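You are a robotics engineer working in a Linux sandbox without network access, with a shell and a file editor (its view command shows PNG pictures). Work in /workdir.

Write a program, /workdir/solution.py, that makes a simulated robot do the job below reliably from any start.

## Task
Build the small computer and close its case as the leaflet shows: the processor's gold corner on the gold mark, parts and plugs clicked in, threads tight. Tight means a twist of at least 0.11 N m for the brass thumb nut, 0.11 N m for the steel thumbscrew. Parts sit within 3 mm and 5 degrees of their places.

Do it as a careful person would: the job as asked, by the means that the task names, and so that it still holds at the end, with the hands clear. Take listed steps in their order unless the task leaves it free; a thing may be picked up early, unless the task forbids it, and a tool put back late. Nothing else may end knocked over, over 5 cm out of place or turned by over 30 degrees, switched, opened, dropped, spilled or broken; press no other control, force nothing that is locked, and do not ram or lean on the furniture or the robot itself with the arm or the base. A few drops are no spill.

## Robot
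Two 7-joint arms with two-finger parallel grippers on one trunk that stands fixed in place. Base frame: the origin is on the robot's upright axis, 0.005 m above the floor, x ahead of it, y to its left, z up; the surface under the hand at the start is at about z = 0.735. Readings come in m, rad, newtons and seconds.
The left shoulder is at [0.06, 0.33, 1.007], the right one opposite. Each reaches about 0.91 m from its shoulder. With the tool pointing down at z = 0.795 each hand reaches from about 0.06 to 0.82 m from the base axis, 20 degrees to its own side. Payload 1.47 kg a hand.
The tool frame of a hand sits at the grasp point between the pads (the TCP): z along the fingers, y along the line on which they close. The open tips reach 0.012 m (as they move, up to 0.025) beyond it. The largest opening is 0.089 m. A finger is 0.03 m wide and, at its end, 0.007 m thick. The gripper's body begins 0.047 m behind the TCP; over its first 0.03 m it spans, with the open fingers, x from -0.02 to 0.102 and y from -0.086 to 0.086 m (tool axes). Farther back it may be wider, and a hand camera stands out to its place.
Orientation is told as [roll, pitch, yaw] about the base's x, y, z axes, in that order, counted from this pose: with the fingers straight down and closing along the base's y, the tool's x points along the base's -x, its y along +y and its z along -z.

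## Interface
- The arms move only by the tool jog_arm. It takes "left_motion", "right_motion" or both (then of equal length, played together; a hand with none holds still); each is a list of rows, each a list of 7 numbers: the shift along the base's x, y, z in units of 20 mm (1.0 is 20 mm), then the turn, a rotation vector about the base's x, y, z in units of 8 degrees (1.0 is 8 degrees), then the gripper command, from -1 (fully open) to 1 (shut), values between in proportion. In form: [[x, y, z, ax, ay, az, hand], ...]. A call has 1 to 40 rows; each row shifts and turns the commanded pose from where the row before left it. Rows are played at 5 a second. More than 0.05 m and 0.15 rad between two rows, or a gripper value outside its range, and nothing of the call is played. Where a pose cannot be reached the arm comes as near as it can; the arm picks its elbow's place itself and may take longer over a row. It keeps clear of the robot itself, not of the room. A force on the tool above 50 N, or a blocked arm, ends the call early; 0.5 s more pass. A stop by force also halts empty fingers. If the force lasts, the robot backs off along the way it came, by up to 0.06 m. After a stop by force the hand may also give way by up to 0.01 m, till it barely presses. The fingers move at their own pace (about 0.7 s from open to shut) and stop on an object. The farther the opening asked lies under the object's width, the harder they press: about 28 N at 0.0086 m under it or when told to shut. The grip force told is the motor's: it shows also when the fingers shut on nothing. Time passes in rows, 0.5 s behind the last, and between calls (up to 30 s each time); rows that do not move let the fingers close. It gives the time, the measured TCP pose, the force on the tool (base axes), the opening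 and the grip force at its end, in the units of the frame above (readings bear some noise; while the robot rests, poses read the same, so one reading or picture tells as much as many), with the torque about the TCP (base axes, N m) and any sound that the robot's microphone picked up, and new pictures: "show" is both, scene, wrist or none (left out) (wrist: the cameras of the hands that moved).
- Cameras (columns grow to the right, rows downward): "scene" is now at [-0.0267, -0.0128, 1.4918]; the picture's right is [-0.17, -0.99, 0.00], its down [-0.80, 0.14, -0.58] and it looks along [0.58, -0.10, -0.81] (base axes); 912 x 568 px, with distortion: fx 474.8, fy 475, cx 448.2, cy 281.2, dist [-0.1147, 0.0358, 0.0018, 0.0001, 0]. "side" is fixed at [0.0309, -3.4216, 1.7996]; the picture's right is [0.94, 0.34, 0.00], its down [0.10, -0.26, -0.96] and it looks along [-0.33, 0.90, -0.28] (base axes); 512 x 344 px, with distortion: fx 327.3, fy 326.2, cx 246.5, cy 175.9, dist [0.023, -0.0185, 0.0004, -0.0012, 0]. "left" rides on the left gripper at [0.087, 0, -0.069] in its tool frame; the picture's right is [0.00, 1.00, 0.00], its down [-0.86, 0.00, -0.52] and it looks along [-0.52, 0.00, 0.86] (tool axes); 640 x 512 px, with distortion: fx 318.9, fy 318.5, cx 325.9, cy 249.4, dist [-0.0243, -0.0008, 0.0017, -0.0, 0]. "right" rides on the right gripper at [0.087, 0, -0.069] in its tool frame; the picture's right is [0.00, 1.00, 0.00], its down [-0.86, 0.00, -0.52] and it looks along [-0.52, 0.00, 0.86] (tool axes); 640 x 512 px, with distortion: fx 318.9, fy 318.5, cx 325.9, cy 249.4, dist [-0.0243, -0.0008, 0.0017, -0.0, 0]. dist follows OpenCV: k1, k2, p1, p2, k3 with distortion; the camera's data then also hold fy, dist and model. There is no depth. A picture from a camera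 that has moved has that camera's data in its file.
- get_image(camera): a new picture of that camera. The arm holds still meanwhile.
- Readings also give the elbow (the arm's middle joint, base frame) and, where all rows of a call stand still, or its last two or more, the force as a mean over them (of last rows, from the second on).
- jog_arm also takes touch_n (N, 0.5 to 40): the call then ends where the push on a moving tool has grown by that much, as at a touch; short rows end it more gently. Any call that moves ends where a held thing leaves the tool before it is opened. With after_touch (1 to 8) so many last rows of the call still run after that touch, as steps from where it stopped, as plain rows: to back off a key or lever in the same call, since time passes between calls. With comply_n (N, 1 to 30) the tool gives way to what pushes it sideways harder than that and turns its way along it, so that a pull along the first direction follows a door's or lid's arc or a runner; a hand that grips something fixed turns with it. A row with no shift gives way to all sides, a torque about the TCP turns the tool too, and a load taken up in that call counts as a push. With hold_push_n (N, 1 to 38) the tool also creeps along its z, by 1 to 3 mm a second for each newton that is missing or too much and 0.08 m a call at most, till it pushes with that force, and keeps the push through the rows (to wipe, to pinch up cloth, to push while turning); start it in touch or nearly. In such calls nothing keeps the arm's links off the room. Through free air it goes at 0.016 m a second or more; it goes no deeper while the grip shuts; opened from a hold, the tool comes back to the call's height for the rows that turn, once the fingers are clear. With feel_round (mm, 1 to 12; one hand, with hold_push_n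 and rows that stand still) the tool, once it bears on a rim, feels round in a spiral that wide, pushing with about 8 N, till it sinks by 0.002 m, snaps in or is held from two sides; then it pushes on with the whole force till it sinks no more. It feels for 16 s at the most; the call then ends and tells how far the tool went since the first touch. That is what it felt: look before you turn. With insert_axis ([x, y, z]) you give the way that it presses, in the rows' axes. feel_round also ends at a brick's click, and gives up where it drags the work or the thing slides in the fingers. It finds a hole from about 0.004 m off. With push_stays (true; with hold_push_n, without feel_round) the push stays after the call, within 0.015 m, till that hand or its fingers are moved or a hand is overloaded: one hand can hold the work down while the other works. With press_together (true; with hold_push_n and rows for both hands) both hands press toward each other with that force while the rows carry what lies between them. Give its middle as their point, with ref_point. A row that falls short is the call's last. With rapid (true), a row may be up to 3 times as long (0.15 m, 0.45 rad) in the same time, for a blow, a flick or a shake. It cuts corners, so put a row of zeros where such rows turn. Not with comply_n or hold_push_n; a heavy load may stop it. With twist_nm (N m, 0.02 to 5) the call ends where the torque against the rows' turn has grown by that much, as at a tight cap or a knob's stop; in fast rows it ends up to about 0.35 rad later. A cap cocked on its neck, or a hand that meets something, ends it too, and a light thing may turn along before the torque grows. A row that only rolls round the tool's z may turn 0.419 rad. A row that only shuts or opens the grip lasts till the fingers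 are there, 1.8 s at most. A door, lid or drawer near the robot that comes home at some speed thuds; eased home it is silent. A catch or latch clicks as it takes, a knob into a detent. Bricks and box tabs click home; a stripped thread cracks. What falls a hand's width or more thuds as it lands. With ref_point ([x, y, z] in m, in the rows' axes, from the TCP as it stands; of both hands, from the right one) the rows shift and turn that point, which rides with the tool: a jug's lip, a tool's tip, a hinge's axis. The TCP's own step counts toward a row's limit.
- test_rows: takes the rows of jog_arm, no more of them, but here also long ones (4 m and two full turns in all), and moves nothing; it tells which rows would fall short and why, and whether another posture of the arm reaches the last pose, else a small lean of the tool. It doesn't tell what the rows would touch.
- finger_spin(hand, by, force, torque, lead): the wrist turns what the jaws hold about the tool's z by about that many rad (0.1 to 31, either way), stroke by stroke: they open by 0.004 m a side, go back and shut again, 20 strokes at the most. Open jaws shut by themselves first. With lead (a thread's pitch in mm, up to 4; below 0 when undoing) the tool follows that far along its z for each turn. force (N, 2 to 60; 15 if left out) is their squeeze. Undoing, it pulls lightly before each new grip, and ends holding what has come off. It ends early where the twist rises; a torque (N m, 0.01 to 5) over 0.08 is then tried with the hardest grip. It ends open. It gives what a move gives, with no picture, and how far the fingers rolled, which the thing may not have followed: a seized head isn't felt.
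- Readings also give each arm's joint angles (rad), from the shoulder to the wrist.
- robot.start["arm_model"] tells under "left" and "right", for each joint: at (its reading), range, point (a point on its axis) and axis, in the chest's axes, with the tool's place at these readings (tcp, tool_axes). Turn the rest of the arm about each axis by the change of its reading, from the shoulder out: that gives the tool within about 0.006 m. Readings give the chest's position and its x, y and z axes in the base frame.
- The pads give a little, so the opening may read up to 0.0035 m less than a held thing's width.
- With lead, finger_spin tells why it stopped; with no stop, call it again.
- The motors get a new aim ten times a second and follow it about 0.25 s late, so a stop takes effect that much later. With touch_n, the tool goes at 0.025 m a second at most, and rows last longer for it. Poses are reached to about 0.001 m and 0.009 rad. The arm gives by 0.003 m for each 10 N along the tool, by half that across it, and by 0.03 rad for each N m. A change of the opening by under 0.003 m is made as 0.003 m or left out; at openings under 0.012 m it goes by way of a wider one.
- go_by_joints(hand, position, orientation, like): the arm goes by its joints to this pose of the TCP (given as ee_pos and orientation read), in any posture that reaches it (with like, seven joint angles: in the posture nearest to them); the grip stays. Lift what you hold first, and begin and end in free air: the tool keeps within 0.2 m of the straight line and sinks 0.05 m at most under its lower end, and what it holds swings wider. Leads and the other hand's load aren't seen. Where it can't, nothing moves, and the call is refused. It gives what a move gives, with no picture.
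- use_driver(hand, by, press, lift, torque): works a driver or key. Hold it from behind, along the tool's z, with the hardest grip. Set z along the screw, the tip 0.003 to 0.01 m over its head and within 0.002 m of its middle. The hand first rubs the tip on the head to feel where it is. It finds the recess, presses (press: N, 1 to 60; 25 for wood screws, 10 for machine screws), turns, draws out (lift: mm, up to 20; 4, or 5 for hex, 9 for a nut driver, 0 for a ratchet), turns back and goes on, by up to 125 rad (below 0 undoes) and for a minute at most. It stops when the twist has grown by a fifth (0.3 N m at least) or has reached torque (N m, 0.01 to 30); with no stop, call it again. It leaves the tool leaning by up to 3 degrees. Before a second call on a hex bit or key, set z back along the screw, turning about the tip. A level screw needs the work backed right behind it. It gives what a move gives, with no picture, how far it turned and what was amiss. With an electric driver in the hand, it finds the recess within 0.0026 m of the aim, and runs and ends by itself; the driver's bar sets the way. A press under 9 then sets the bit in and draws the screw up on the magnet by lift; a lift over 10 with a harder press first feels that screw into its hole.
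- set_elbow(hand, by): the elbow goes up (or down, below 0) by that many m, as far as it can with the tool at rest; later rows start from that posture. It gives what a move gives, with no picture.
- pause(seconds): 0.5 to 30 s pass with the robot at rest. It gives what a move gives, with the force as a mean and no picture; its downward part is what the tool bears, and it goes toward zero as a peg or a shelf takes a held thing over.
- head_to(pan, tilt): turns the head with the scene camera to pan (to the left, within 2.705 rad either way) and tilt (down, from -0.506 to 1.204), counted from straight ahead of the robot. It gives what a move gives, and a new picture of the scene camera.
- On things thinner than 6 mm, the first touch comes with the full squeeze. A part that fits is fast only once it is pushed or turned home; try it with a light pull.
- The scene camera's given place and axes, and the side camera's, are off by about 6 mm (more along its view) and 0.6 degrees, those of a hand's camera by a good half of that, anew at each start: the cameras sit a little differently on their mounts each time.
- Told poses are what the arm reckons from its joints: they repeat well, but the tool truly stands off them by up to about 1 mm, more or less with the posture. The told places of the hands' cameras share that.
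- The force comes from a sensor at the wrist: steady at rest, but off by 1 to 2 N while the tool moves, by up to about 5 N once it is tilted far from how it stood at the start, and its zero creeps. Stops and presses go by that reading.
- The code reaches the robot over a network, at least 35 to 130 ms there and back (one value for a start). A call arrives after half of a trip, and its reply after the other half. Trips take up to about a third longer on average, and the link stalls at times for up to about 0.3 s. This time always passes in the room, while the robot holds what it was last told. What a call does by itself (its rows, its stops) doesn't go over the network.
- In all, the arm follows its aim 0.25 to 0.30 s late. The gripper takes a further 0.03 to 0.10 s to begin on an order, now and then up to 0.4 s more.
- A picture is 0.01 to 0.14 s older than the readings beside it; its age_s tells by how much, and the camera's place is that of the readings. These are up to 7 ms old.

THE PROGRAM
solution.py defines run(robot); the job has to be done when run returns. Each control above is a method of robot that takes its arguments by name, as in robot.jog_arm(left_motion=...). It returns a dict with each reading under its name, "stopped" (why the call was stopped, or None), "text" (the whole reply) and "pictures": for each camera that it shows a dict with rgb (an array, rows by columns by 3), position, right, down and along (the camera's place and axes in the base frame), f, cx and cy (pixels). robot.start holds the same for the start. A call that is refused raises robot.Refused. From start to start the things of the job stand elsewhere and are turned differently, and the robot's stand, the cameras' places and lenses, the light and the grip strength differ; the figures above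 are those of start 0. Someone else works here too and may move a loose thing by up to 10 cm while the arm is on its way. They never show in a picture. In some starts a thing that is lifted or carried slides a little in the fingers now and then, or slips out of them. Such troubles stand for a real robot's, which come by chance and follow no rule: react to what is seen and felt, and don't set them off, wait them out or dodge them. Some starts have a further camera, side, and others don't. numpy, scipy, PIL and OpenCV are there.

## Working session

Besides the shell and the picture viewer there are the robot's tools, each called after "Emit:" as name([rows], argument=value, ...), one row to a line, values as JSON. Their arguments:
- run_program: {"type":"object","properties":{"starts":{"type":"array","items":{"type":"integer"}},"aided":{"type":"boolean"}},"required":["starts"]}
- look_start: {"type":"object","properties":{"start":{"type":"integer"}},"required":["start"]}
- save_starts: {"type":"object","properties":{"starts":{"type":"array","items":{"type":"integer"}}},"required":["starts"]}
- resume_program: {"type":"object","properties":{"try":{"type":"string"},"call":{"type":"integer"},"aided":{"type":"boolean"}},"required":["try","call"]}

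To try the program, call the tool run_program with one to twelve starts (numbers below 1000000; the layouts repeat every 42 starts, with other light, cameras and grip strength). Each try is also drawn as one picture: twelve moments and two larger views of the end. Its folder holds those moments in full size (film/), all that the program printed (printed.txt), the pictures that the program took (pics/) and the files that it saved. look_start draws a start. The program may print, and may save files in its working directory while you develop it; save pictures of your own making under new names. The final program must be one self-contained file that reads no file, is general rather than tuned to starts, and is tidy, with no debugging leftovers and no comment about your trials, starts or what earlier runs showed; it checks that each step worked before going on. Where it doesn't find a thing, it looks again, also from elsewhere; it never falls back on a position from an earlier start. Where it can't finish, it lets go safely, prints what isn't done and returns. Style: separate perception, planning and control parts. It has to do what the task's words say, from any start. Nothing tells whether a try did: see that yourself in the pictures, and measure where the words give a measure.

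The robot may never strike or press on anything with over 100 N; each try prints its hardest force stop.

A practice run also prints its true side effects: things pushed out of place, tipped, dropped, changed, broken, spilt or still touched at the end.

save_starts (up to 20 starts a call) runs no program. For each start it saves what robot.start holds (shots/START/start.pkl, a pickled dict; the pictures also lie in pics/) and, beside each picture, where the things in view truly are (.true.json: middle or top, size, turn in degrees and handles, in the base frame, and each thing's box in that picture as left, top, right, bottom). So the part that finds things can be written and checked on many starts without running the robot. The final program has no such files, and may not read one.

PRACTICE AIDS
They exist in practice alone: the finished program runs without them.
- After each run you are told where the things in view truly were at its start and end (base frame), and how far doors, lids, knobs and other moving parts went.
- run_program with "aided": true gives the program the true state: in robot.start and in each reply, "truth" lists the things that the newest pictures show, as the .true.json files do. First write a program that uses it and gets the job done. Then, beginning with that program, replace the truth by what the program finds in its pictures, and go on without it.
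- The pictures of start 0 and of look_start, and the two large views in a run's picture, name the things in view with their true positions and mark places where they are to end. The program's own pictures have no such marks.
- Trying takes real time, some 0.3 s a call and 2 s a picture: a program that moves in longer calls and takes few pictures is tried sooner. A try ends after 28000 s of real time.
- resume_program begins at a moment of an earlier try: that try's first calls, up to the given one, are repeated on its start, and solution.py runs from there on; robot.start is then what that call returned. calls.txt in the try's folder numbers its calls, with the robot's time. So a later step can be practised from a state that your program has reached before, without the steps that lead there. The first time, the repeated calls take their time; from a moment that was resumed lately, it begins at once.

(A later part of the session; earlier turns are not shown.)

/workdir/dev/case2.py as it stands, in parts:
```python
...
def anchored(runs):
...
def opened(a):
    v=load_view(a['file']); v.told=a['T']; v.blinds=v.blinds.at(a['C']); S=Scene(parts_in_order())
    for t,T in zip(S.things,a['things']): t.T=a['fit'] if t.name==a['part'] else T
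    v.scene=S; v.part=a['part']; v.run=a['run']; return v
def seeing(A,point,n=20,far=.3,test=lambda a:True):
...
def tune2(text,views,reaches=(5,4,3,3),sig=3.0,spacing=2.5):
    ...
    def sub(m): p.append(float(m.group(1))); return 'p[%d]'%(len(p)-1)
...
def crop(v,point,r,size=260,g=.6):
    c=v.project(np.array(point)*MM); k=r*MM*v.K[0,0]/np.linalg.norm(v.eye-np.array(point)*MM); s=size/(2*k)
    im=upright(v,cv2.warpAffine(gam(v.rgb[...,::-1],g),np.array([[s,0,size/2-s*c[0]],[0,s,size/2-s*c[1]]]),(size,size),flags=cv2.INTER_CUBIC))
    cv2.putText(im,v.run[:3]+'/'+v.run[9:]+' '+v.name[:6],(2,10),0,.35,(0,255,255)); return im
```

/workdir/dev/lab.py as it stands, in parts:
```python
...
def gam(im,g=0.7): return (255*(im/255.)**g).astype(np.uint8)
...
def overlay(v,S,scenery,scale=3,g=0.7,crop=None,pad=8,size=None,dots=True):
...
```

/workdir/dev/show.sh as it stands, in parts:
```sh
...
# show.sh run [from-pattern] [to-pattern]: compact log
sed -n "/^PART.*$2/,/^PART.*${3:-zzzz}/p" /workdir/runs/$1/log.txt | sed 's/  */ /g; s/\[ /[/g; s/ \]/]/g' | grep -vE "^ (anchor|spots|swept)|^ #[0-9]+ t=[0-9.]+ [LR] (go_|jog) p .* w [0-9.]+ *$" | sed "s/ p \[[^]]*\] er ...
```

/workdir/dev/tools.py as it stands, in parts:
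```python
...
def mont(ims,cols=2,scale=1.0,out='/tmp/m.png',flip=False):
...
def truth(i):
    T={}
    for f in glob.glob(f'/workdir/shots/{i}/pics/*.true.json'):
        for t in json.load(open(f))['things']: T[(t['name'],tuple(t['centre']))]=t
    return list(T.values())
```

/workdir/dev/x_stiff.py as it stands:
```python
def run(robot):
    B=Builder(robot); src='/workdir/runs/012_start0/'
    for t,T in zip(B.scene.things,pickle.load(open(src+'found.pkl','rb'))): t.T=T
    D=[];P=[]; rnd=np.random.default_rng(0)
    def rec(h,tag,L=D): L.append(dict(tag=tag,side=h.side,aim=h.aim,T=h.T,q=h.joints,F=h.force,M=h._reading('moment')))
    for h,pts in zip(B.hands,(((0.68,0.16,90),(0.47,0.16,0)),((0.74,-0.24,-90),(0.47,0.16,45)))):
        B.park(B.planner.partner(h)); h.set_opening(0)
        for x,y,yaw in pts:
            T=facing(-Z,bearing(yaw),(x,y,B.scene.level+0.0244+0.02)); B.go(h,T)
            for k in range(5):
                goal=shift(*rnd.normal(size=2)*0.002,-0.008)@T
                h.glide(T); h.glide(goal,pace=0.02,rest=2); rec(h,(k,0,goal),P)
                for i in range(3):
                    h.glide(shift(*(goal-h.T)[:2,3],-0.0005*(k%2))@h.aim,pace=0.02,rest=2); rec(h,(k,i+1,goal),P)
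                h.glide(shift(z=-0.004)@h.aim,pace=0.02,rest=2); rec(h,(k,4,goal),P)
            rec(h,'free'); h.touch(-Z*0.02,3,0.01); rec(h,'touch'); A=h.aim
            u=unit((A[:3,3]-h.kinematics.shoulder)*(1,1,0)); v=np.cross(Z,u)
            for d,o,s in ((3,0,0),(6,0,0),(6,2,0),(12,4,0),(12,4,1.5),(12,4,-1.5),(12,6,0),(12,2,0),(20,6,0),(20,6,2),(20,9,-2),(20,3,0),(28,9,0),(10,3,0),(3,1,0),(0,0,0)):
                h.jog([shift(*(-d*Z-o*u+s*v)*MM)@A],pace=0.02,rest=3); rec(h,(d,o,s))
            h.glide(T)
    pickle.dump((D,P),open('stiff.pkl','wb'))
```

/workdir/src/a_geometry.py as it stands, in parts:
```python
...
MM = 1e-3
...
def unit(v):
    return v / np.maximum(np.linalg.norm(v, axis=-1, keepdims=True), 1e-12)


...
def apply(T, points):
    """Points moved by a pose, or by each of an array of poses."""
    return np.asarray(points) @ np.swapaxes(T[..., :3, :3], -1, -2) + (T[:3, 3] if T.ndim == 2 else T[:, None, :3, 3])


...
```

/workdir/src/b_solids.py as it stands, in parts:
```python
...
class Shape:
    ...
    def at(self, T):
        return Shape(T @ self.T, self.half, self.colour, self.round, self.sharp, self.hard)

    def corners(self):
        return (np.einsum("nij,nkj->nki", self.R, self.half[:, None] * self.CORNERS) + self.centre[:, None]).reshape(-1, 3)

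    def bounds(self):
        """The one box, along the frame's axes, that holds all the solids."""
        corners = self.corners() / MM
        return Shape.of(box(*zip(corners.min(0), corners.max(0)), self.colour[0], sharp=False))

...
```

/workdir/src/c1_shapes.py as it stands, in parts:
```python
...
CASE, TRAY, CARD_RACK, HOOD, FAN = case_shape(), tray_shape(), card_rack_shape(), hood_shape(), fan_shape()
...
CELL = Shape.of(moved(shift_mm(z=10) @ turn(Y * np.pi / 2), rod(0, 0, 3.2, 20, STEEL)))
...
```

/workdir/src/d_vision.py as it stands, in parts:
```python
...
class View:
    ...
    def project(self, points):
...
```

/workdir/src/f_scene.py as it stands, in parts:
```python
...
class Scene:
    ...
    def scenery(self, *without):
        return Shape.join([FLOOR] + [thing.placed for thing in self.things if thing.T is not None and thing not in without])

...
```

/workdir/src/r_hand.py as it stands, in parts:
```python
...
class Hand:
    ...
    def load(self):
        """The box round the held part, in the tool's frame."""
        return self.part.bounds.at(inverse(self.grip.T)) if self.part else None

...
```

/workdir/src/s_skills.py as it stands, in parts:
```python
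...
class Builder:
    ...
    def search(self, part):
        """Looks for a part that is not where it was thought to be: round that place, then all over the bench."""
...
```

View /tmp/m.png

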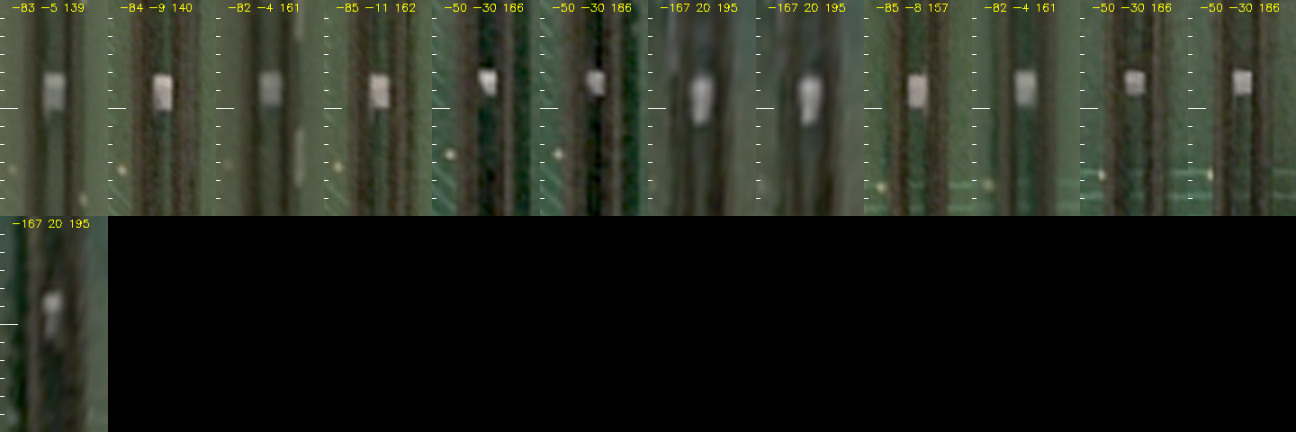

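```bash
cd /workdir && f() { sed -n "/^PART case fan/,/^$2/p" runs/$1/log.txt | sed 's/  */ /g; s/\[ /[/g; s/ \]/]/g; s/stopped in row [0-9]* ([a-z]* hand): //; s/ t=[0-9.]*//' | grep -A$3 "over seat" | grep -v anchor | cut -c1-140; }; f 011_start1 "PART data" 14; f 014_start1 FAILED 42 | tail -32; python3 dev/fits.py 014_start1 case-fan size=210 cols=6 pad=10; cp /tmp/m.png /tmp/m1.png; ls runs/011_start1 | grep fan | tr '\n' ' '
```

```text
 over seat [-0.57 0.44 33.9 0.01 -0.25 0.18]
 #301 R jog p [606.1 -94.4 883.5] err [-0.1 0.2 0.] F [-0.1 0.1 0.3] w 60.0 
 #302 R jog {'touch_n': 3} p [606.6 -94.6 879.5] err [0.4 0. 27.] F [-0.1 0.5 0.3] w 60.0 TOUCH {'stopped in row 6 (right hand)': "the force
 touched [0.7 0.01 24.1 -0.1 -0.25 0.18]
 #303 R jog {'hold_push_n': 38} p [609.1 -95.2 851.5] err [2.5 -0.6 -28.] F [-11. -7.1 29.3] w 60.0 {'heard': 'snap'}
 pressed [4.4 -0.1 -3.68 0.01 -1.22 -0.1]
 #304 R jog {'hold_push_n': 1} p [609.3 -95.4 851.2] err [0.2 -0.2 -0.3] F [6. 1.9 -1.7] w 60.0 
 #305 R jog p [608.8 -99. 849.7] err [-0.5 -3.6 -1.5] F [-2.6 -4.4 0.9] w 68.1 
 #306 R jog p [606. -94.3 891.1] err [-3.3 1.1 -0.1] F [-0.4 0.7 0.5] w 68.7 {'heard': 'pop'}
 follow case fan near 0.31 far 0.69 c 0.80 n 263 moved [-2.34 0.49 7.32 0.31 0.81 0.37]
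 RESULT case fan [1.59 0.07 3.29 0.3 -0.2 0.33]
 #309 L go_ p [495.2 255.4 1083.6] err [-0.5 -0.4 -0.2] F [-0.1 -1. 0.5] w 0.0 
 #310 L go_ p [400. 339.9 1129.5] err [0. -0.1 -0.5] F [0.8 -0.7 -0.2] w 0.0 
 wiggled 0.6 [0.18 0.87 14.87 0.09 0.25 0.]
 #623 L jog p [602.9 -92.3 870.2] err [0.2 0.2 0.] F [2.5 -1. -1.5] w 60.0 
 #624 L jog {'touch_n': 3} p [603. -92.8 867.1] err [0.3 -0.3 14.7] F [0.9 -1.2 -2.1] w 60.0 TOUCH 
 down? [0.47 0.42 11.65 -0.08 0.31 -0.01]
 #625 L jog p [602.2 -92. 865.] err [0.3 -0.1 1.3] F [4. -2. -2.3] w 60.0 
 wiggled 0.6 [0.02 0.94 9.76 -0.19 -0.09 -0.02]
 #626 L jog p [602.4 -92. 865.1] err [0.2 0. 0.1] F [3. -2.1 -3.1] w 60.0 
 #627 L jog {'touch_n': 3} p [602.4 -92.6 863.] err [0.2 -0.6 10.8] F [3.6 -2. -3.2] w 60.0 TOUCH 
 down? [0.12 0.44 7.71 -0.13 0.08 -0.02]
 #628 L jog p [602.3 -92.4 861.4] err [0.9 -1. 1.7] F [5.4 -3.4 -1.2] w 60.0 
 wiggled 0.6 [0.25 0.62 6.18 -0.13 -0.15 -0.02]
 #629 L jog p [602.4 -92.6 861.5] err [0.1 -0.2 0.1] F [3.1 -1.6 -2.4] w 60.0 
 #630 L jog {'touch_n': 3} p [602.1 -92.2 858.6] err [-0.2 0.2 6.4] F [3.5 -2.2 -2.4] w 60.0 TOUCH 
 down? [0.29 0.92 3.44 -0.02 -0.38 -0.01]
 #631 L jog p [602.4 -92.2 857.7] err [0.9 -0.4 2.4] F [5.7 -3.2 -1.1] w 60.0 
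 wiggled 0.6 [-0.07 1.1 2.38 0.09 0.2 0.]
 #632 L jog p [602.4 -92.3 857.7] err [0. -0.1 0.] F [3.3 -1.5 -2.5] w 60.0 
 #633 L jog p [602.3 -92.3 857.6] err [-0.3 -2.3 7.3] F [2.1 -1.9 4.5] w 60.0 
 #634 L jog p [602.6 -92.3 857.6] err [0.7 -3.8 14.9] F [0.5 -2.3 14.] w 60.0 
 #635 L jog p [602.7 -92.3 857.4] err [1.9 -3.8 19.4] F [1.2 -0.6 17.6] w 60.0 
 #636 L jog p [602.7 -92.4 857.2] err [2.4 -5.8 25.2] F [-2.4 1.3 25.] w 60.0 
 #637 L jog p [602.7 -92.6 856.6] err [3.8 -7.6 28.7] F [-0.8 -0.8 28.4] w 60.0 
 #638 L jog p [602.6 -92.4 855.1] err [4.8 -8. 31.] F [0.8 -1.9 29.4] w 60.0 
 #639 L jog p [601.1 -92.4 846.8] err [4.5 -8.7 28.8] F [0.4 -3.6 27.8] w 60.0 
 clicked False 42.0 N, sank 10.9
 #640 L jog p [601. -92.5 847.] err [-0.1 -0.1 0.2] F [4.3 -1.8 -2.2] w 60.0 
 FELT case fan [-1.8 0.9 -8.4 0.3 0.5 0.]
 #641 L jog p [599.8 -92.7 847.9] err [-1.3 -0.3 1.1] F [0.1 -1. -1.] w 68.7 
 #642 L jog p [599.8 -93. 888.] err [-1.3 -0.7 1.2] F [-0.6 -0.8 -1.2] w 68.7 
 follow case fan near 0.69 far 0.69 c 0.74 n 619 moved [0.67 0.27 1.97 0.02 0.03 -0.]
 RESULT case fan [0.6 0.4 2. 0. 0. -0.]
 #645 R go_ p [400.5 -430.3 1130.1] err [0.5 -0.3 0.1] F [-0.1 1.3 1.2] w 0.0 
f_277_case-fan.pkl f_282_case-fan.pkl f_288_case-fan.pkl f_300_case-fan.pkl f_308_case-fan.pkl v_277_left_case-fan.pkl v_282_left_case-fan.pkl v_288_right_case-fan.pkl v_299_left_case-fan.pkl v_300_right_case-fan.pkl v_307_left_case-fan.pkl v_308_right_case-fan.pkl 
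```

View /tmp/m1.png

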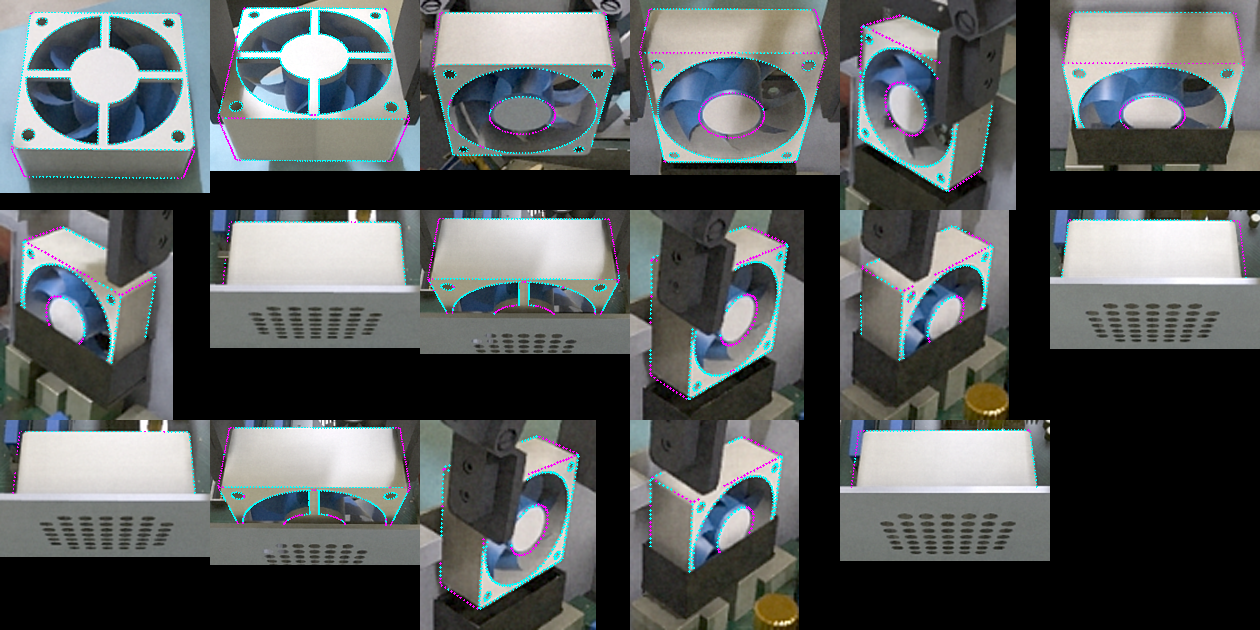

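```bash
cd /workdir && cat > /tmp/q.py <<'E'
exec(open('/workdir/dev/case2.py').read())
ims=[]
for run in ('011_start1','012_start0','012_start1','012_start2','014_start0','014_start1','014_start6','014_start7'):
    A=[a for a in anchored([run]) if 'fan' in a['part']]
    if not A: continue
    a=min(A[:2],key=lambda a:unit(a['T'][:3,3]-a['fit'][:3,3])[0]); v=opened(a); c=apply(a['fit'],(0,0,.03))
    Ys,Zs=np.meshgrid(np.arange(33,-33,-.25),np.arange(33,-33,-.25)); uv=v.project(np.dstack([0*Ys-10,Ys,Zs])*MM+c).astype(np.float32)
    im=cv2.remap(gam(v.rgb[...,::-1],.6),uv[...,0],uv[...,1],cv2.INTER_CUBIC); cv2.putText(im,run,(2,12),0,.4,(0,0,255)); ims.append(im)
    d=pickle.load(open(sorted(glob.glob(f'runs/{run}/f_*fan.pkl'))[0],'rb')); up=d['T'][:3,:3]@a['fit'][2,:3]
    print(run,'struts were',d['T'][:3,0].round(1),'top edge was toward',up.round(2),round(np.degrees(np.arctan2(up[1],up[0]))))
mont(ims,4,1)
import json
for i in range(12):
    for f in glob.glob(f'shots/{i}/pics/*.true.json'):
        d=json.load(open(f)); t=[t for t in (d if isinstance(d,list) else d.get('things',[])) if 'case fan' in str(t)]
        if t: print(i,{k:v for k,v in t[0].items() if k not in('box','name')}); break
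E
python3 /tmp/q.py
```

```text
011_start1 struts were [-0.  0.  1.] top edge was toward [-0.86  0.51  0.  ] 149
012_start0 struts were [-0.  0.  1.] top edge was toward [-0.24 -0.97 -0.  ] -104
012_start1 struts were [-0. -0.  1.] top edge was toward [-0.86  0.52 -0.02] 149
012_start2 struts were [-0.  0.  1.] top edge was toward [-0.15  0.99 -0.  ] 99
014_start0 struts were [-0.  0.  1.] top edge was toward [-0.24 -0.97 -0.  ] -104
014_start1 struts were [0. 0. 1.] top edge was toward [ 0.86 -0.51 -0.  ] -31
014_start6 struts were [ 0. -0. -1.] top edge was toward [ 0.06 -1.    0.  ] -87
014_start7 struts were [0. 0. 1.] top edge was toward [-0.17 -0.98 -0.  ] -100
0 {'centre': [0.555, 0.182, 0.747], 'size': [0.06, 0.025, 0.06], 'yaw': 76.0, 'tilt': 90, 'foot_top_z': [0.735, 0.76]}
1 {'centre': [0.372, 0.143, 0.754], 'size': [0.06, 0.025, 0.06], 'yaw': -31.0, 'tilt': 90, 'foot_top_z': [0.741, 0.766]}
2 {'centre': [0.38, 0.176, 0.755], 'size': [0.06, 0.025, 0.06], 'yaw': 98.0, 'tilt': 90, 'foot_top_z': [0.743, 0.768]}
3 {'centre': [0.595, 0.276, 0.76], 'size': [0.06, 0.025, 0.06], 'yaw': 12.0, 'tilt': 90, 'foot_top_z': [0.747, 0.772]}
4 {'centre': [0.739, 0.071, 0.759], 'size': [0.06, 0.025, 0.06], 'yaw': 99.0, 'tilt': 90, 'foot_top_z': [0.746, 0.771]}
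5 {'centre': [0.625, 0.245, 0.766], 'size': [0.06, 0.025, 0.06], 'yaw': -99.0, 'tilt': 0, 'foot_top_z': [0.736, 0.796]}
6 {'centre': [0.725, 0.167, 0.751], 'size': [0.06, 0.025, 0.06], 'yaw': -87.0, 'tilt': 90, 'foot_top_z': [0.739, 0.764]}
7 {'centre': [0.274, 0.305, 0.759], 'size': [0.06, 0.025, 0.06], 'yaw': 80.0, 'tilt': 90, 'foot_top_z': [0.747, 0.772]}
8 {'centre': [0.578, 0.241, 0.753], 'size': [0.06, 0.025, 0.06], 'yaw': -8.0, 'tilt': 90, 'foot_top_z': [0.74, 0.765]}
9 {'centre': [0.331, 0.154, 0.743], 'size': [0.06, 0.025, 0.06], 'yaw': -73.0, 'tilt': 90, 'foot_top_z': [0.73, 0.755]}
10 {'centre': [0.602, 0.22, 0.76], 'size': [0.06, 0.025, 0.06], 'yaw': 113.0, 'tilt': 90, 'foot_top_z': [0.748, 0.773]}
11 {'centre': [0.659, 0.241, 0.751], 'size': [0.06, 0.025, 0.06], 'yaw': -124.0, 'tilt': 90, 'foot_top_z': [0.738, 0.763]}
```

View /tmp/m.png

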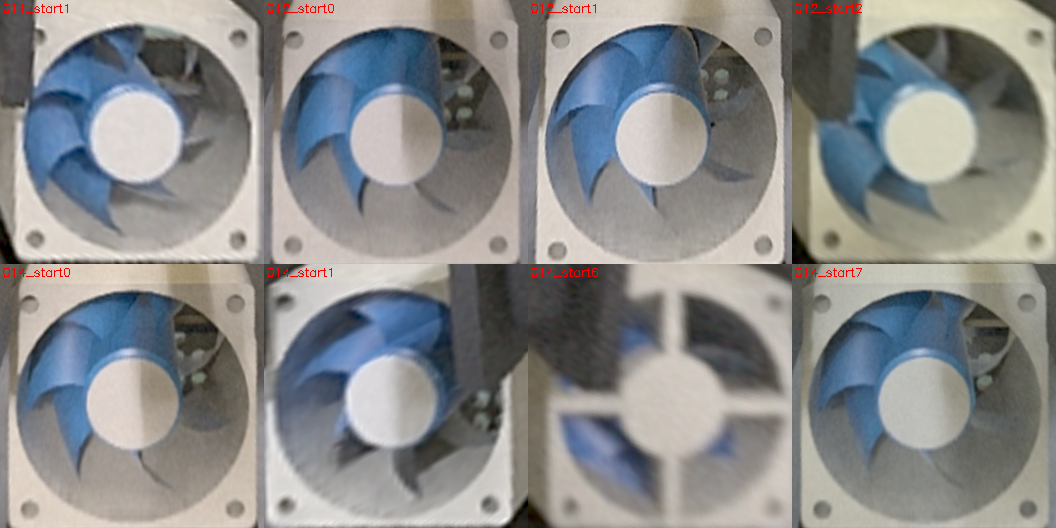

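```bash
cd /workdir && grep -o '"case fan", .*depth' runs/01[124]_start1/solution.py; for s in 0 1 2; do sed -n "/^PART case fan/,/^PART data/p" runs/012_start$s/log.txt | sed 's/  */ /g; s/\[ /[/g; s/ \]/]/g; s/stopped in row [0-9]* ([a-z]* hand): //; s/ t=[0-9.]*//' | grep -A18 "over seat" | grep -vE "anchor|go_|follow" | cut -c1-110; done; grep -c . runs/011_start1/printed.txt; grep -o "case fan[^;]*" runs/01[12]_start*/*.txt | grep middle | head
```

```text
runs/011_start1/solution.py:"case fan", FAN, ((0, -90), (0, 90), (0, 0)), seat=shift_mm(98.3, 28, 48), depth
runs/012_start1/solution.py:"case fan", FAN, ((0, -90), (0, 90), (0, 0)), seat=shift_mm(98.3, 28, 48), depth
runs/014_start1/solution.py:"case fan", FAN, ((0, -90), (0, 90), upright), seat=shift_mm(99, 28, 48), depth
 over seat [-0.2 -0.37 33.78 0.28 0.08 0.38]
 #390 L jog p [637.2 -53.3 876.7] err [-0.3 -0.3 0.1] F [0.1 0.6 -0.6] w 60.1 
 #391 L jog {'touch_n': 3} p [638.4 -53.3 872.4] err [0.9 -0.3 26.8] F [1.3 0.3 -1.3] w 60.1 TOUCH 
 down? [1.02 -0.27 23.85 -0.11 -0.03 -0.12]
 #392 L jog {'hold_push_n': 7} p [637.8 -53.2 851.] err [-0.6 0. -21.4] F [-0.2 0.6 5.8] w 60.1 
 down? [0.68 -0.1 2.5 0.11 -0.21 -0.04]
 #393 L jog p [637.8 -53.3 850.9] err [0.1 -0.1 0.1] F [-0.1 0.7 5.6] w 60.1 
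 #394 L jog p [637.9 -53.4 850.9] err [0.6 -0.5 2.] F [-1.6 2.4 8.7] w 60.1 
 #395 L jog p [637.8 -53.4 850.8] err [1.1 -1. 3.9] F [-1. 3.8 10.8] w 60.1 
 #396 L jog p [638. -53.4 850.7] err [1.9 -1.6 5.9] F [-1.2 3.3 12.7] w 60.1 
 #397 L jog p [637.9 -53.2 850.6] err [2.3 -2. 7.9] F [-0.3 -0.7 12.8] w 60.1 
 #398 L jog p [637.9 -53.3 850.5] err [2.8 -2.3 9.7] F [-0.5 3.5 16.2] w 60.1 
 #399 L jog p [638.3 -53.2 850.1] err [3.7 -2.8 11.3] F [-0.9 0.9 18.] w 60.1 
 #400 L jog p [638.5 -53.2 850.] err [4.4 -3.1 13.2] F [-0.2 2. 19.5] w 60.1 
 #401 L jog p [638.3 -53.2 849.9] err [4.6 -3.5 15.] F [1. 0.6 19.7] w 60.1 
 #402 L jog p [638.3 -53.2 849.8] err [4.9 -3.8 16.8] F [-1.9 1.8 23.2] w 60.1 
 #403 L jog p [638.3 -53.2 849.7] err [5.6 -4.2 18.7] F [-0.1 1.6 24.5] w 60.1 
 #404 L jog p [638.2 -53.1 849.7] err [5.9 -4.5 20.6] F [-1.9 2.6 27.4] w 60.1 
 clicked False 28.0 N, sank 1.3
 over seat [-5.01 0.71 33.94 0.36 1.17 1.21]
 #382 L jog p [607.3 -95.2 889.3] err [0.1 -0.1 1.7] F [0.5 -1. -0.3] w 60.3 
 over seat [0.28 0.14 35.86 0.11 -0.39 0.1]
 #385 L jog p [608. -95.5 882.7] err [0.1 -0.5 1.1] F [0.5 -0.9 -0.5] w 60.3 
 #386 L jog {'touch_n': 3} p [608.7 -95.4 871.7] err [0.8 -0.4 21.1] F [0.9 -0.8 -0.3] w 60.3 TOUCH 
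 down? [1.3 -0.26 17.14 -0.06 -0.28 -0.09]
 #387 L jog {'hold_push_n': 7} p [608.6 -95.1 855.7] err [-0. 0.3 -16.] F [-3.1 3.2 6.7] w 60.3 
 down? [1.49 -0.2 1.14 -0.23 -0.5 -0.1]
 #388 L jog p [608.7 -95.1 855.8] err [0.5 -0.5 0.4] F [-1.1 2.4 6.4] w 60.3 
 #389 L jog p [608.7 -95.1 855.7] err [1.1 -1.2 2.4] F [-1.8 0.9 8.2] w 60.3 
 #390 L jog p [608.4 -95. 855.5] err [1.5 -1.6 4.3] F [0.5 -0.4 8.4] w 60.3 
 #391 L jog p [608.2 -95. 855.4] err [1.7 -2. 6.1] F [-1.6 1.1 12.8] w 60.3 
 #392 L jog p [608.2 -95. 855.3] err [2.3 -2.5 8.1] F [1.2 -2.7 11.9] w 60.3 
 #393 L jog p [608.1 -95.1 854.9] err [2.5 -2.7 9.5] F [0.1 1.4 15.6] w 60.3 
 #394 L jog p [608.2 -95.2 854.8] err [3. -3.4 11.4] F [-0.9 1. 17.] w 60.3 
 #395 L jog p [608.2 -95.2 854.7] err [3.6 -3.9 13.4] F [-0.6 0.4 18.4] w 60.3 
 #396 L jog p [608.1 -95.2 854.6] err [4. -4.3 15.3] F [1.2 -1.3 20.3] w 60.3 
 #397 L jog p [608.1 -95.1 854.5] err [4.3 -4.5 17.] F [0. -0.2 21.9] w 60.3 
 #398 L jog p [608.1 -95.1 854.4] err [4.8 -4.9 18.9] F [-0.7 0.3 23.3] w 60.3 
 #399 L jog p [608.1 -95.1 854.4] err [5.3 -5.3 20.9] F [0.4 -0.4 26.1] w 60.3 
 clicked False 26.6 N, sank 1.3
 over seat [-1.47 0.22 33.34 -0.21 0.06 0.03]
 #336 R jog p [713.6 -49.7 883.8] err [-0.1 -0.2 0.2] F [-0.1 0.3 0.1] w 59.8 
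 #337 R jog {'touch_n': 3} p [714.9 -49.7 880.4] err [1.2 -0.2 27.8] F [0.8 0.2 0.6] w 59.8 TOUCH 
 down? [1.2 -0.53 24.77 -0.21 -0.06 0.14]
 #338 R jog {'hold_push_n': 7} p [714.8 -49.6 862.5] err [-0.2 0.1 -17.9] F [2.9 0.4 1.3] w 59.8 
 down? [1.29 -0.41 6.93 -0.21 -0.29 0.2]
 #339 R jog {'hold_push_n': 7, 'feel_round': 3} p [715.1 -48.7 857.5] err [0.3 0.9 -5.] F [4.3 1.5 6.7] w 59.8
 down? [1.09 0.32 1.79 -0.09 0.23 -0.76]
 #340 R jog p [715.1 -48.8 857.5] err [-0.5 -0.2 -0.2] F [0.8 1.3 7.4] w 59.8 
 #341 R jog p [714.9 -48.8 857.5] err [-0.4 -0.2 1.6] F [1.6 1.4 9.2] w 59.8 
 #342 R jog p [715. -48.8 857.5] err [-0. -0.1 3.3] F [0.8 1.5 11.] w 59.8 
 #343 R jog p [715.1 -48.9 857.4] err [0.4 -0.1 5.] F [0.6 1.8 11.9] w 59.8 
 #344 R jog p [714.9 -48.8 857.3] err [0.6 -0. 6.7] F [-0.4 -2.8 15.5] w 59.8 
 #345 R jog p [715.1 -48.8 856.6] err [1.3 0.5 8.] F [-0.2 -2.3 17.8] w 59.8 
 #346 R jog p [715. -48.8 856.3] err [1.6 1. 9.7] F [0.7 0.4 17.6] w 59.8 
 #347 R jog p [715. -48.8 856.2] err [2. 1.2 11.4] F [-0.4 0.4 19.3] w 59.8 
 #348 R jog p [715. -48.9 856.1] err [2.5 1.3 13.3] F [0.1 -0.6 21.4] w 59.8 
 #349 R jog p [715. -48.9 856.1] err [2.9 1.6 15.2] F [-0.7 -0.4 22.5] w 59.8 
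 #350 R jog p [714.9 -49.1 856.1] err [3.3 1.7 17.1] F [0.8 0.9 24.] w 59.8 
11
```

```bash
cd /workdir
grep -hE "follow" runs/01[24]_start*/log.txt | python3 -c "
import sys,re
for l in sys.stdin:
    m=re.search(r'near (\S+) far (\S+) c (\S+) n (\d+)',l); a,b,c,n=map(float,m.groups())
    if b>a+.05 or max(a,b)<.36 or c<.12: print(re.sub(r' +',' ',l.strip())[7:])
" | sort | cut -c1-120; grep -B3 -E "FAILED.*(slipped|met some|stopped|missed)" runs/014_start*/log.txt | sed 's/  */ /g; s/runs.014_start//; s/log.txt//' | cut -c1-210; grep -c REFUSED runs/014_start*/log.txt
```

```text
card holder near 0.28 far 0.31 c 0.39 n 697 moved [ 0.02 -0.75 0. 0. -0. 0.11]
card holder near 0.28 far 0.31 c 0.42 n 692 moved [ 0.03 -0.72 0. 0. -0. -0.33]
card holder near 0.29 far 0.32 c 0.38 n 693 moved [-0.16 -1.67 0. 0. -0. -0.26]
card holder near 0.29 far 0.32 c 0.40 n 694 moved [ 0.11 -0.85 0. 0. -0. -0.21]
card holder near 0.30 far 0.32 c 0.40 n 693 moved [-0.06 -1.1 0. -0. -0. -0.32]
card holder near 0.31 far 0.33 c 0.33 n 728 moved [-0.94 -0.95 -0. -0. 0. -0.18]
card holder near 0.32 far 0.32 c 0.39 n 689 moved [-0.61 -1.88 0. 0. 0. -0.03]
card holder near 0.32 far 0.33 c 0.40 n 712 moved [-0.25 0.58 0. 0. -0. 0.14]
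card holder near 0.33 far 0.40 c 0.32 n 730 moved [-1.02 -0.57 1.05 0.27 -0.11 -0.08]
card holder near 0.34 far 0.35 c 0.38 n 714 moved [-0.06 0.03 0. -0. 0. 0.03]
card holder near 0.35 far 0.35 c 0.36 n 728 moved [-0.45 -1.35 0. 0. -0. -0.29]
card holder near 0.35 far 0.35 c 0.52 n 255 moved [-0.08 -0.72 -0. 0. 0. 0.4 ]
card holder near 0.39 far 0.48 c 0.46 n 269 moved [-3.3 -0.41 0. 0. 0. -0.02]
card holder near 0.45 far 0.51 c 0.45 n 282 moved [-4.04 0.51 0.15 0.04 -0. 0.19]
clock cell near 0.47 far 0.56 c 0.21 n 96 moved [-2.72 -0.28 1.79 0.09 -2.73 0.42]
clock cell near 0.47 far 0.59 c 0.17 n 63 moved [ 0.09 0.35 -0.41 -0.32 0.12 0.44]
clock cell near 0.48 far 0.66 c 0.10 n 54 moved [-0.67 0.52 -1.01 0.8 -0.57 0.45]
clock cell near 0.49 far 0.60 c 0.17 n 89 moved [-2.53 -0.01 5.56 -0.05 -2.02 0.73]
clock cell near 0.49 far 0.62 c 0.18 n 75 moved [-9.29 0.11 7.55 0.08 -7.18 0.88]
clock cell near 0.49 far 0.78 c 0.20 n 41 moved [-0.28 -0.57 0.51 -0.67 -0.23 0.39]
clock cell near 0.50 far 0.53 c 0.11 n 75 moved [-0.42 -0.2 0.05 0.08 -0.33 -0.06]
clock cell near 0.50 far 0.62 c 0.12 n 95 moved [-7.25 -0.15 8.33 0.28 -5.53 0.01]
clock cell near 0.50 far 0.82 c 0.21 n 47 moved [-2.17 -1.05 -0.22 -0.51 -1.64 0.97]
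clock cell near 0.53 far 0.60 c 0.58 n 88 moved [-1.42 0.02 -0.12 -0.04 0.27 -2.32]
clock cell near 0.54 far 0.74 c 0.13 n 42 moved [-1.81 -1.15 -0.21 -0.64 -1.35 0.84]
clock cell near 0.57 far 0.67 c 0.12 n 46 moved [ 1.21 0.33 -0.71 0.52 1.06 0.81]
clock cell near 0.67 far 0.69 c 0.09 n 44 moved [ 0.22 -0.26 -0.97 0.05 0.08 -0.05]
clock cell near 0.69 far 0.75 c 0.68 n 50 moved [ 0.15 -1.31 0.05 0. -0. 1.33]
data plug near 0.00 far 0.00 c 0.00 n 0 moved [-0. -0. 0. 0. 0. 0.]
data plug near 0.13 far 0.38 c 0.21 n 191 moved [ 6.54 9.36 0.02 -0. -0.01 0.98]
data plug near 0.54 far 0.60 c 0.74 n 125 moved [-2.28 0.72 1.48 0.58 -7.76 12.28]
data plug near 0.55 far 0.64 c 0.45 n 251 moved [-5.7 0.1 -0.34 0.84 9.04 0.42]
disk holder near 0.01 far 0.01 c 0.48 n 37 moved [ 0. -0. -0. 0. 0. -0.]
disk holder near 0.08 far 0.09 c 0.67 n 233 moved [-4.37 3.04 0.01 -0.02 -0.03 0.13]
disk holder near 0.11 far 0.12 c 0.58 n 683 moved [ 1.73 -3.16 -0.03 0. -0.04 -1.79]
disk holder near 0.28 far 0.32 c 0.50 n 568 moved [ 1.67 -3.55 -0.02 -0.03 -0.05 0.3 ]
disk holder near 0.30 far 0.34 c 0.57 n 774 moved [ 1.18 -4.03 0.2 0.06 -0.01 -0.18]
front disk near 0.30 far 0.36 c 0.52 n 365 moved [-3.34 0.93 5.25 -0.07 3.38 -1.26]
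front disk near 0.30 far 0.46 c 0.48 n 230 moved [ 3.49 0.14 -5.84 1.84 -18.49 0.12]
front disk near 0.35 far 0.33 c 0.52 n 357 moved [-0.86 0.09 0.87 0.04 -4.17 0.58]
front thumb nut near 0.40 far 0.90 c 0.61 n 59 moved [-7.4 6.15 -2.32 6.54 5.28 0.44]
front thumb nut near 0.44 far 0.56 c 0.58 n 116 moved [-6.5 0.92 7.01 -0.19 -4.65 0.03]
front thumb nut near 0.44 far 0.82 c 0.56 n 137 moved [-2.18 1. -2. 3.32 -2.96 2.59]
front thumb nut near 0.47 far 0.55 c 0.31 n 167 moved [ 5.49 -0.16 -6.11 -0.86 -2.64 0. ]
front thumb nut near 0.62 far 0.79 c 0.38 n 72 moved [-2.71 -5.85 -1.99 1.96 -2.12 2.15]
front thumb nut near 0.65 far 0.71 c 0.31 n 100 moved [-0.79 -0.79 1.44 0.16 0.96 0.56]
front thumb nut near 0.65 far 0.87 c 0.35 n 80 moved [-0.37 0.41 -2.84 -3.67 -2.99 -0. ]
front thumb nut near 0.67 far 0.88 c 0.23 n 72 moved [ 2.68 -0.1 -2.85 0.02 2.74 -0.08]
front thumb nut near 0.68 far 0.78 c 0.44 n 141 moved [ 0.06 -0.67 -0.44 0.12 -0.27 -0.2 ]
front thumb nut near 0.73 far 0.83 c 0.61 n 119 moved [-2.61 0.81 3.15 -0.11 -2.21 1.26]
front thumb nut near 0.75 far 0.81 c 0.58 n 124 moved [-3.43 0.26 5.22 -0.03 -3.18 0.12]
front thumb nut near 0.75 far 0.90 c 0.54 n 59 moved [-1.79 -1.63 -2.03 -1.97 2.4 0. ]
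front thumb nut near 0.86 far 0.92 c 0.83 n 70 moved [ 1.49 -1.42 -2.81 -1.94 -0.95 0.15]
front thumb nut near 0.88 far 0.94 c 0.52 n 55 moved [ 0.61 1.99 -1.79 1.84 -1.22 -0. ]
front thumb nut near 0.89 far 0.97 c 0.45 n 58 moved [-1.14 2.19 -2.3 1.8 0.67 -0. ]
front thumb nut near 0.91 far 0.97 c 0.61 n 55 moved [-0.65 2.24 -2.83 1.4 -0.26 -0. ]
hood near 0.00 far 0.00 c 0.00 n 0 moved [-0. -0. 0. 0. 0. 0.]
hood near 0.00 far 0.00 c 0.00 n 0 moved [-0. -0. 0. 0. 0. 0.]
hood near 0.27 far 0.27 c 0.69 n 2397 moved [-2.11 0.49 -1.89 1.01 3.31 0.23]
left memory module near 0.57 far 0.68 c 0.49 n 322 moved [ 1.71 -0.19 -1.8 -0.34 -7.91 -0.1 ]
left thumbscrew near 0.51 far 0.57 c 0.56 n 123 moved [-1.24 0.62 0.86 3.33 -1.32 0.01]
left thumbscrew near 0.56 far 0.64 c 0.52 n 154 moved [-0.44 -1.12 -0.39 -3.21 3.06 -0.01]
left thumbscrew near 0.58 far 0.83 c 0.54 n 52 moved [-4.79 -0.59 -5.21 1.72 2.4 0. ]
middle disk near 0.00 far 0.00 c 0.80 n 0 moved [-0.27 0.16 3.15 -0. 0. 0. ]
middle disk near 0.26 far 0.29 c 0.56 n 354 moved [-0.18 0.41 0.37 0.1 -3.15 -0.72]
middle disk near 0.27 far 0.30 c 0.52 n 346 moved [-2.16 0.92 0.25 -0.33 -3.69 -0.55]
middle disk near 0.30 far 0.30 c 0.53 n 352 moved [-0.21 0.46 -0.05 0.25 -3.33 -0.78]
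network card near 0.49 far 0.57 c 0.28 n 305 moved [ 0.35 0.1 -3.04 2.1 0.23 -0.51]
power plug near 0.00 far 0.00 c 0.00 n 0 moved [-0. 0. 0. 0. 0. 0.]
power plug near 0.00 far 0.00 c 0.00 n 0 moved [0. 0. 0. 0. 0. 0.]
power plug near 0.15 far 0.37 c 0.34 n 148 moved [-2.45 5.31 -0.01 0. -0. -1.34]
power plug near 0.25 far 0.34 c 0.55 n 227 moved [ 1.85 -1.86 -5.16 6.17 5.95 0.41]
power plug near 0.45 far 0.52 c 0.48 n 108 moved [-1.59 -5.96 -0. 0.01 -0. -0.13]
processor near 0.51 far 0.57 c 0.78 n 260 moved [-0.01 0.12 -0.06 0. 0.01 0.05]
processor near 0.51 far 0.59 c 0.69 n 266 moved [-0.01 0.07 -0.07 -0. 0.01 -0.07]
processor near 0.56 far 0.63 c 0.81 n 270 moved [ 0.21 0.09 0.14 -0.01 0.02 0.07]
rear thumb nut near 0.53 far 0.65 c 0.27 n 149 moved [ 2.54 -0.4 -2.44 -1.52 -5.24 0.01]
rear thumb nut near 0.57 far 0.83 c 0.38 n 53 moved [-1.46 1.83 -4.32 -1.6 -2.19 0. ]
rear thumb nut near 0.57 far 0.88 c 0.47 n 55 moved [-1.39 2.47 -4.78 -1.43 -2.41 0. ]
rear thumb nut near 0.64 far 0.73 c 0.62 n 124 moved [-2.18 0.57 4.39 -0.08 -8.62 0.92]
rear thumb nut near 0.68 far 0.81 c 0.38 n 160 moved [-1.52 0.52 2.02 -0.1 1.15 -0.02]
rear thumb nut near 0.70 far 0.77 c 0.72 n 72 moved [-0.08 1.96 0.46 -3.08 1.86 2.89]
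rear thumb nut near 0.80 far 0.93 c 0.39 n 54 moved [ 2.05 1.22 -2.79 0.99 -1.55 -0. ]
rear thumb nut near 0.82 far 0.88 c 0.66 n 68 moved [-3.46 -0.93 -2.08 1.38 0.64 -0.65]
right memory module near 0.53 far 0.73 c 0.41 n 305 moved [ 0.36 0.01 4.31 0.12 -0.38 -0.03]
right memory module near 0.65 far 0.74 c 0.58 n 128 moved [-0.27 4.39 -0.11 -0. -0. -0.21]
right thumbscrew near 0.00 far 0.00 c 0.00 n 0 moved [-0. 0. 0. 0. 0. 0.]
right thumbscrew near 0.25 far 0.37 c 0.07 n 49 moved [ 2.09 1.85 0.64 -0.27 -4.01 -0.26]
right thumbscrew near 0.27 far 0.38 c 0.07 n 50 moved [ 1.65 2.05 1.64 -0.3 -3.92 0.29]
right thumbscrew near 0.30 far 0.38 c 0.07 n 50 moved [ 2.65 1.99 -1.58 -0.29 -2.54 -0.41]
right thumbscrew near 0.51 far 0.60 c 0.70 n 109 moved [-6.04 0.05 4.57 0.53 1.28 0. ]
right thumbscrew near 0.70 far 0.81 c 0.77 n 75 moved [-1.92 3.69 -2.75 0.77 1.79 0. ]
tray near 0.49 far 0.56 c 0.78 n 382 moved [ 0.25 -0.83 0. -0. 0. -0.13]
1/- #170 t=451.5 R jog p [498.1 77.6 895.2] err [ 0.4 -0. -0.3] F [3.4 1.3 4.8] w 8.4 
1/- #171 t=452.5 L jog p [511.9 119.5 888.3] err [ 0.6 -0.4 0.2] F [ 1.4 -0.8 0.5] w 61.2 
1/- #172 t=454.0 L jog p [578.6 171.7 923.7] err [-12.8 -9.9 -7.6] F [ 1.6 -0.9 0.3] w 61.2 {'left hand out of reach, approached as far as the arm can': 'row 3 (row 3: the arm is stretched; short by 0.018 m and
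1/:FAILED the left hand was stopped on its way
--
6/- #701 t=1602.7 L jog {'touch_n': 6} p [600.9 -29.1 854.5] err [-0.1 -0.4 -0.2] F [-1.3 1.3 1.5] w 69.2 
6/- #702 t=1604.3 L jog p [601.4 -28.8 855.7] err [ 0.4 -0.1 1. ] F [-0.5 0.6 3.3] w 60.0 
6/- #703 t=1605.6 L jog p [601.6 -28.8 884.9] err [ 0.6 -0.1 0.2] F [0.1 0.7 1. ] w 20.7 stopped in row 5 (left hand): the held thing left the tool 
6/:FAILED it slipped out of the fingers
--
6/- #866 t=1914.7 R jog p [503.7 -93.9 820.3] err [0.4 0.3 0.5] F [ 0.4 0.2 -0.4] w 22.8 
6/- #867 t=1916.3 R jog {'touch_n': 6} p [508.3 -94.4 811.5] err [-11.6 0.4 22.5] F [0.7 0.2 0.2] w 22.8 stopped in row 5 (right hand): TOUCH 
6/- #868 t=1917.3 R jog p [493.3 -93.8 837.6] err [-0.5 0.1 0.2] F [ 0.4 0.3 -0.2] w 22.8 
6/:FAILED the fingers met something
--
6/- #875 t=1929.0 L jog p [504.4 -94.1 819.2] err [ 0.3 0.5 -0.5] F [0. 0.2 1.2] w 23.2 
6/- #876 t=1930.7 L jog {'touch_n': 6} p [510.4 -94.7 811.6] err [-10.3 0.6 22.7] F [0.2 0.8 1.3] w 23.2 stopped in row 5 (left hand): TOUCH 
6/- #877 t=1931.7 L jog p [493.2 -94.8 837.9] err [-1.4 -0.6 0.6] F [0.1 0.3 1.2] w 23.2 
6/:FAILED the fingers met something
--
7/- #146 t=393.6 L jog p [ 389.4 -216.9 810.2] err [ 0.8 -0.2 0.7] F [-0.3 -0.5 0.7] w 67.2 
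7/- #147 t=396.2 L jog {'touch_n': 6} p [ 392.8 -218.7 781.6] err [-0.2 -1.5 6.8] F [-0.8 1.3 1.4] w 67.2 stopped in row 10 (left hand): TOUCH 
7/- #148 t=397.4 L jog p [ 385.4 -217.1 830.1] err [-0.7 -0.7 0.8] F [ 0.1 -0.5 0.8] w 67.2 
7/:FAILED the fingers met something
runs/014_start0/log.txt:1
runs/014_start1/log.txt:1
runs/014_start6/log.txt:1
runs/014_start7/log.txt:0
```

```bash
cd /workdir && cat >> dev/case2.py <<'E'
def inhand(A,name,n=8,size=190,pad=12,dots=True,skip=0):
    ims=[]; seen=set()
    for a in A:
        if name in a['part']:
            key=(a['run'],a['part'],'left' in os.path.basename(a['file']).split('_')[2])
            if key in seen or len(ims)>=n+skip: continue
            seen.add(key); v=opened(a); p=[t for t in v.scene.things if t.name==a['part']][0]
            px=v.project(p.bounds.at(p.T).corners()); lo=np.maximum(px.min(0)-pad,0).astype(int); hi=np.minimum(px.max(0)+pad,(640,512)).astype(int)
            ims.append(overlay(v,p.placed,v.scene.scenery(p),crop=(*lo,*hi),size=size,dots=dots))
    return ims[skip:]
E
cat > /tmp/q.py <<'E'
exec(open('/workdir/dev/case2.py').read())
A=anchored(['014_start[167]'])
mont(inhand(A,'disk',4,330)+inhand(A,'memory',4,330),4,1)
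E
python3 /tmp/q.py
```

```text
(no output)
```

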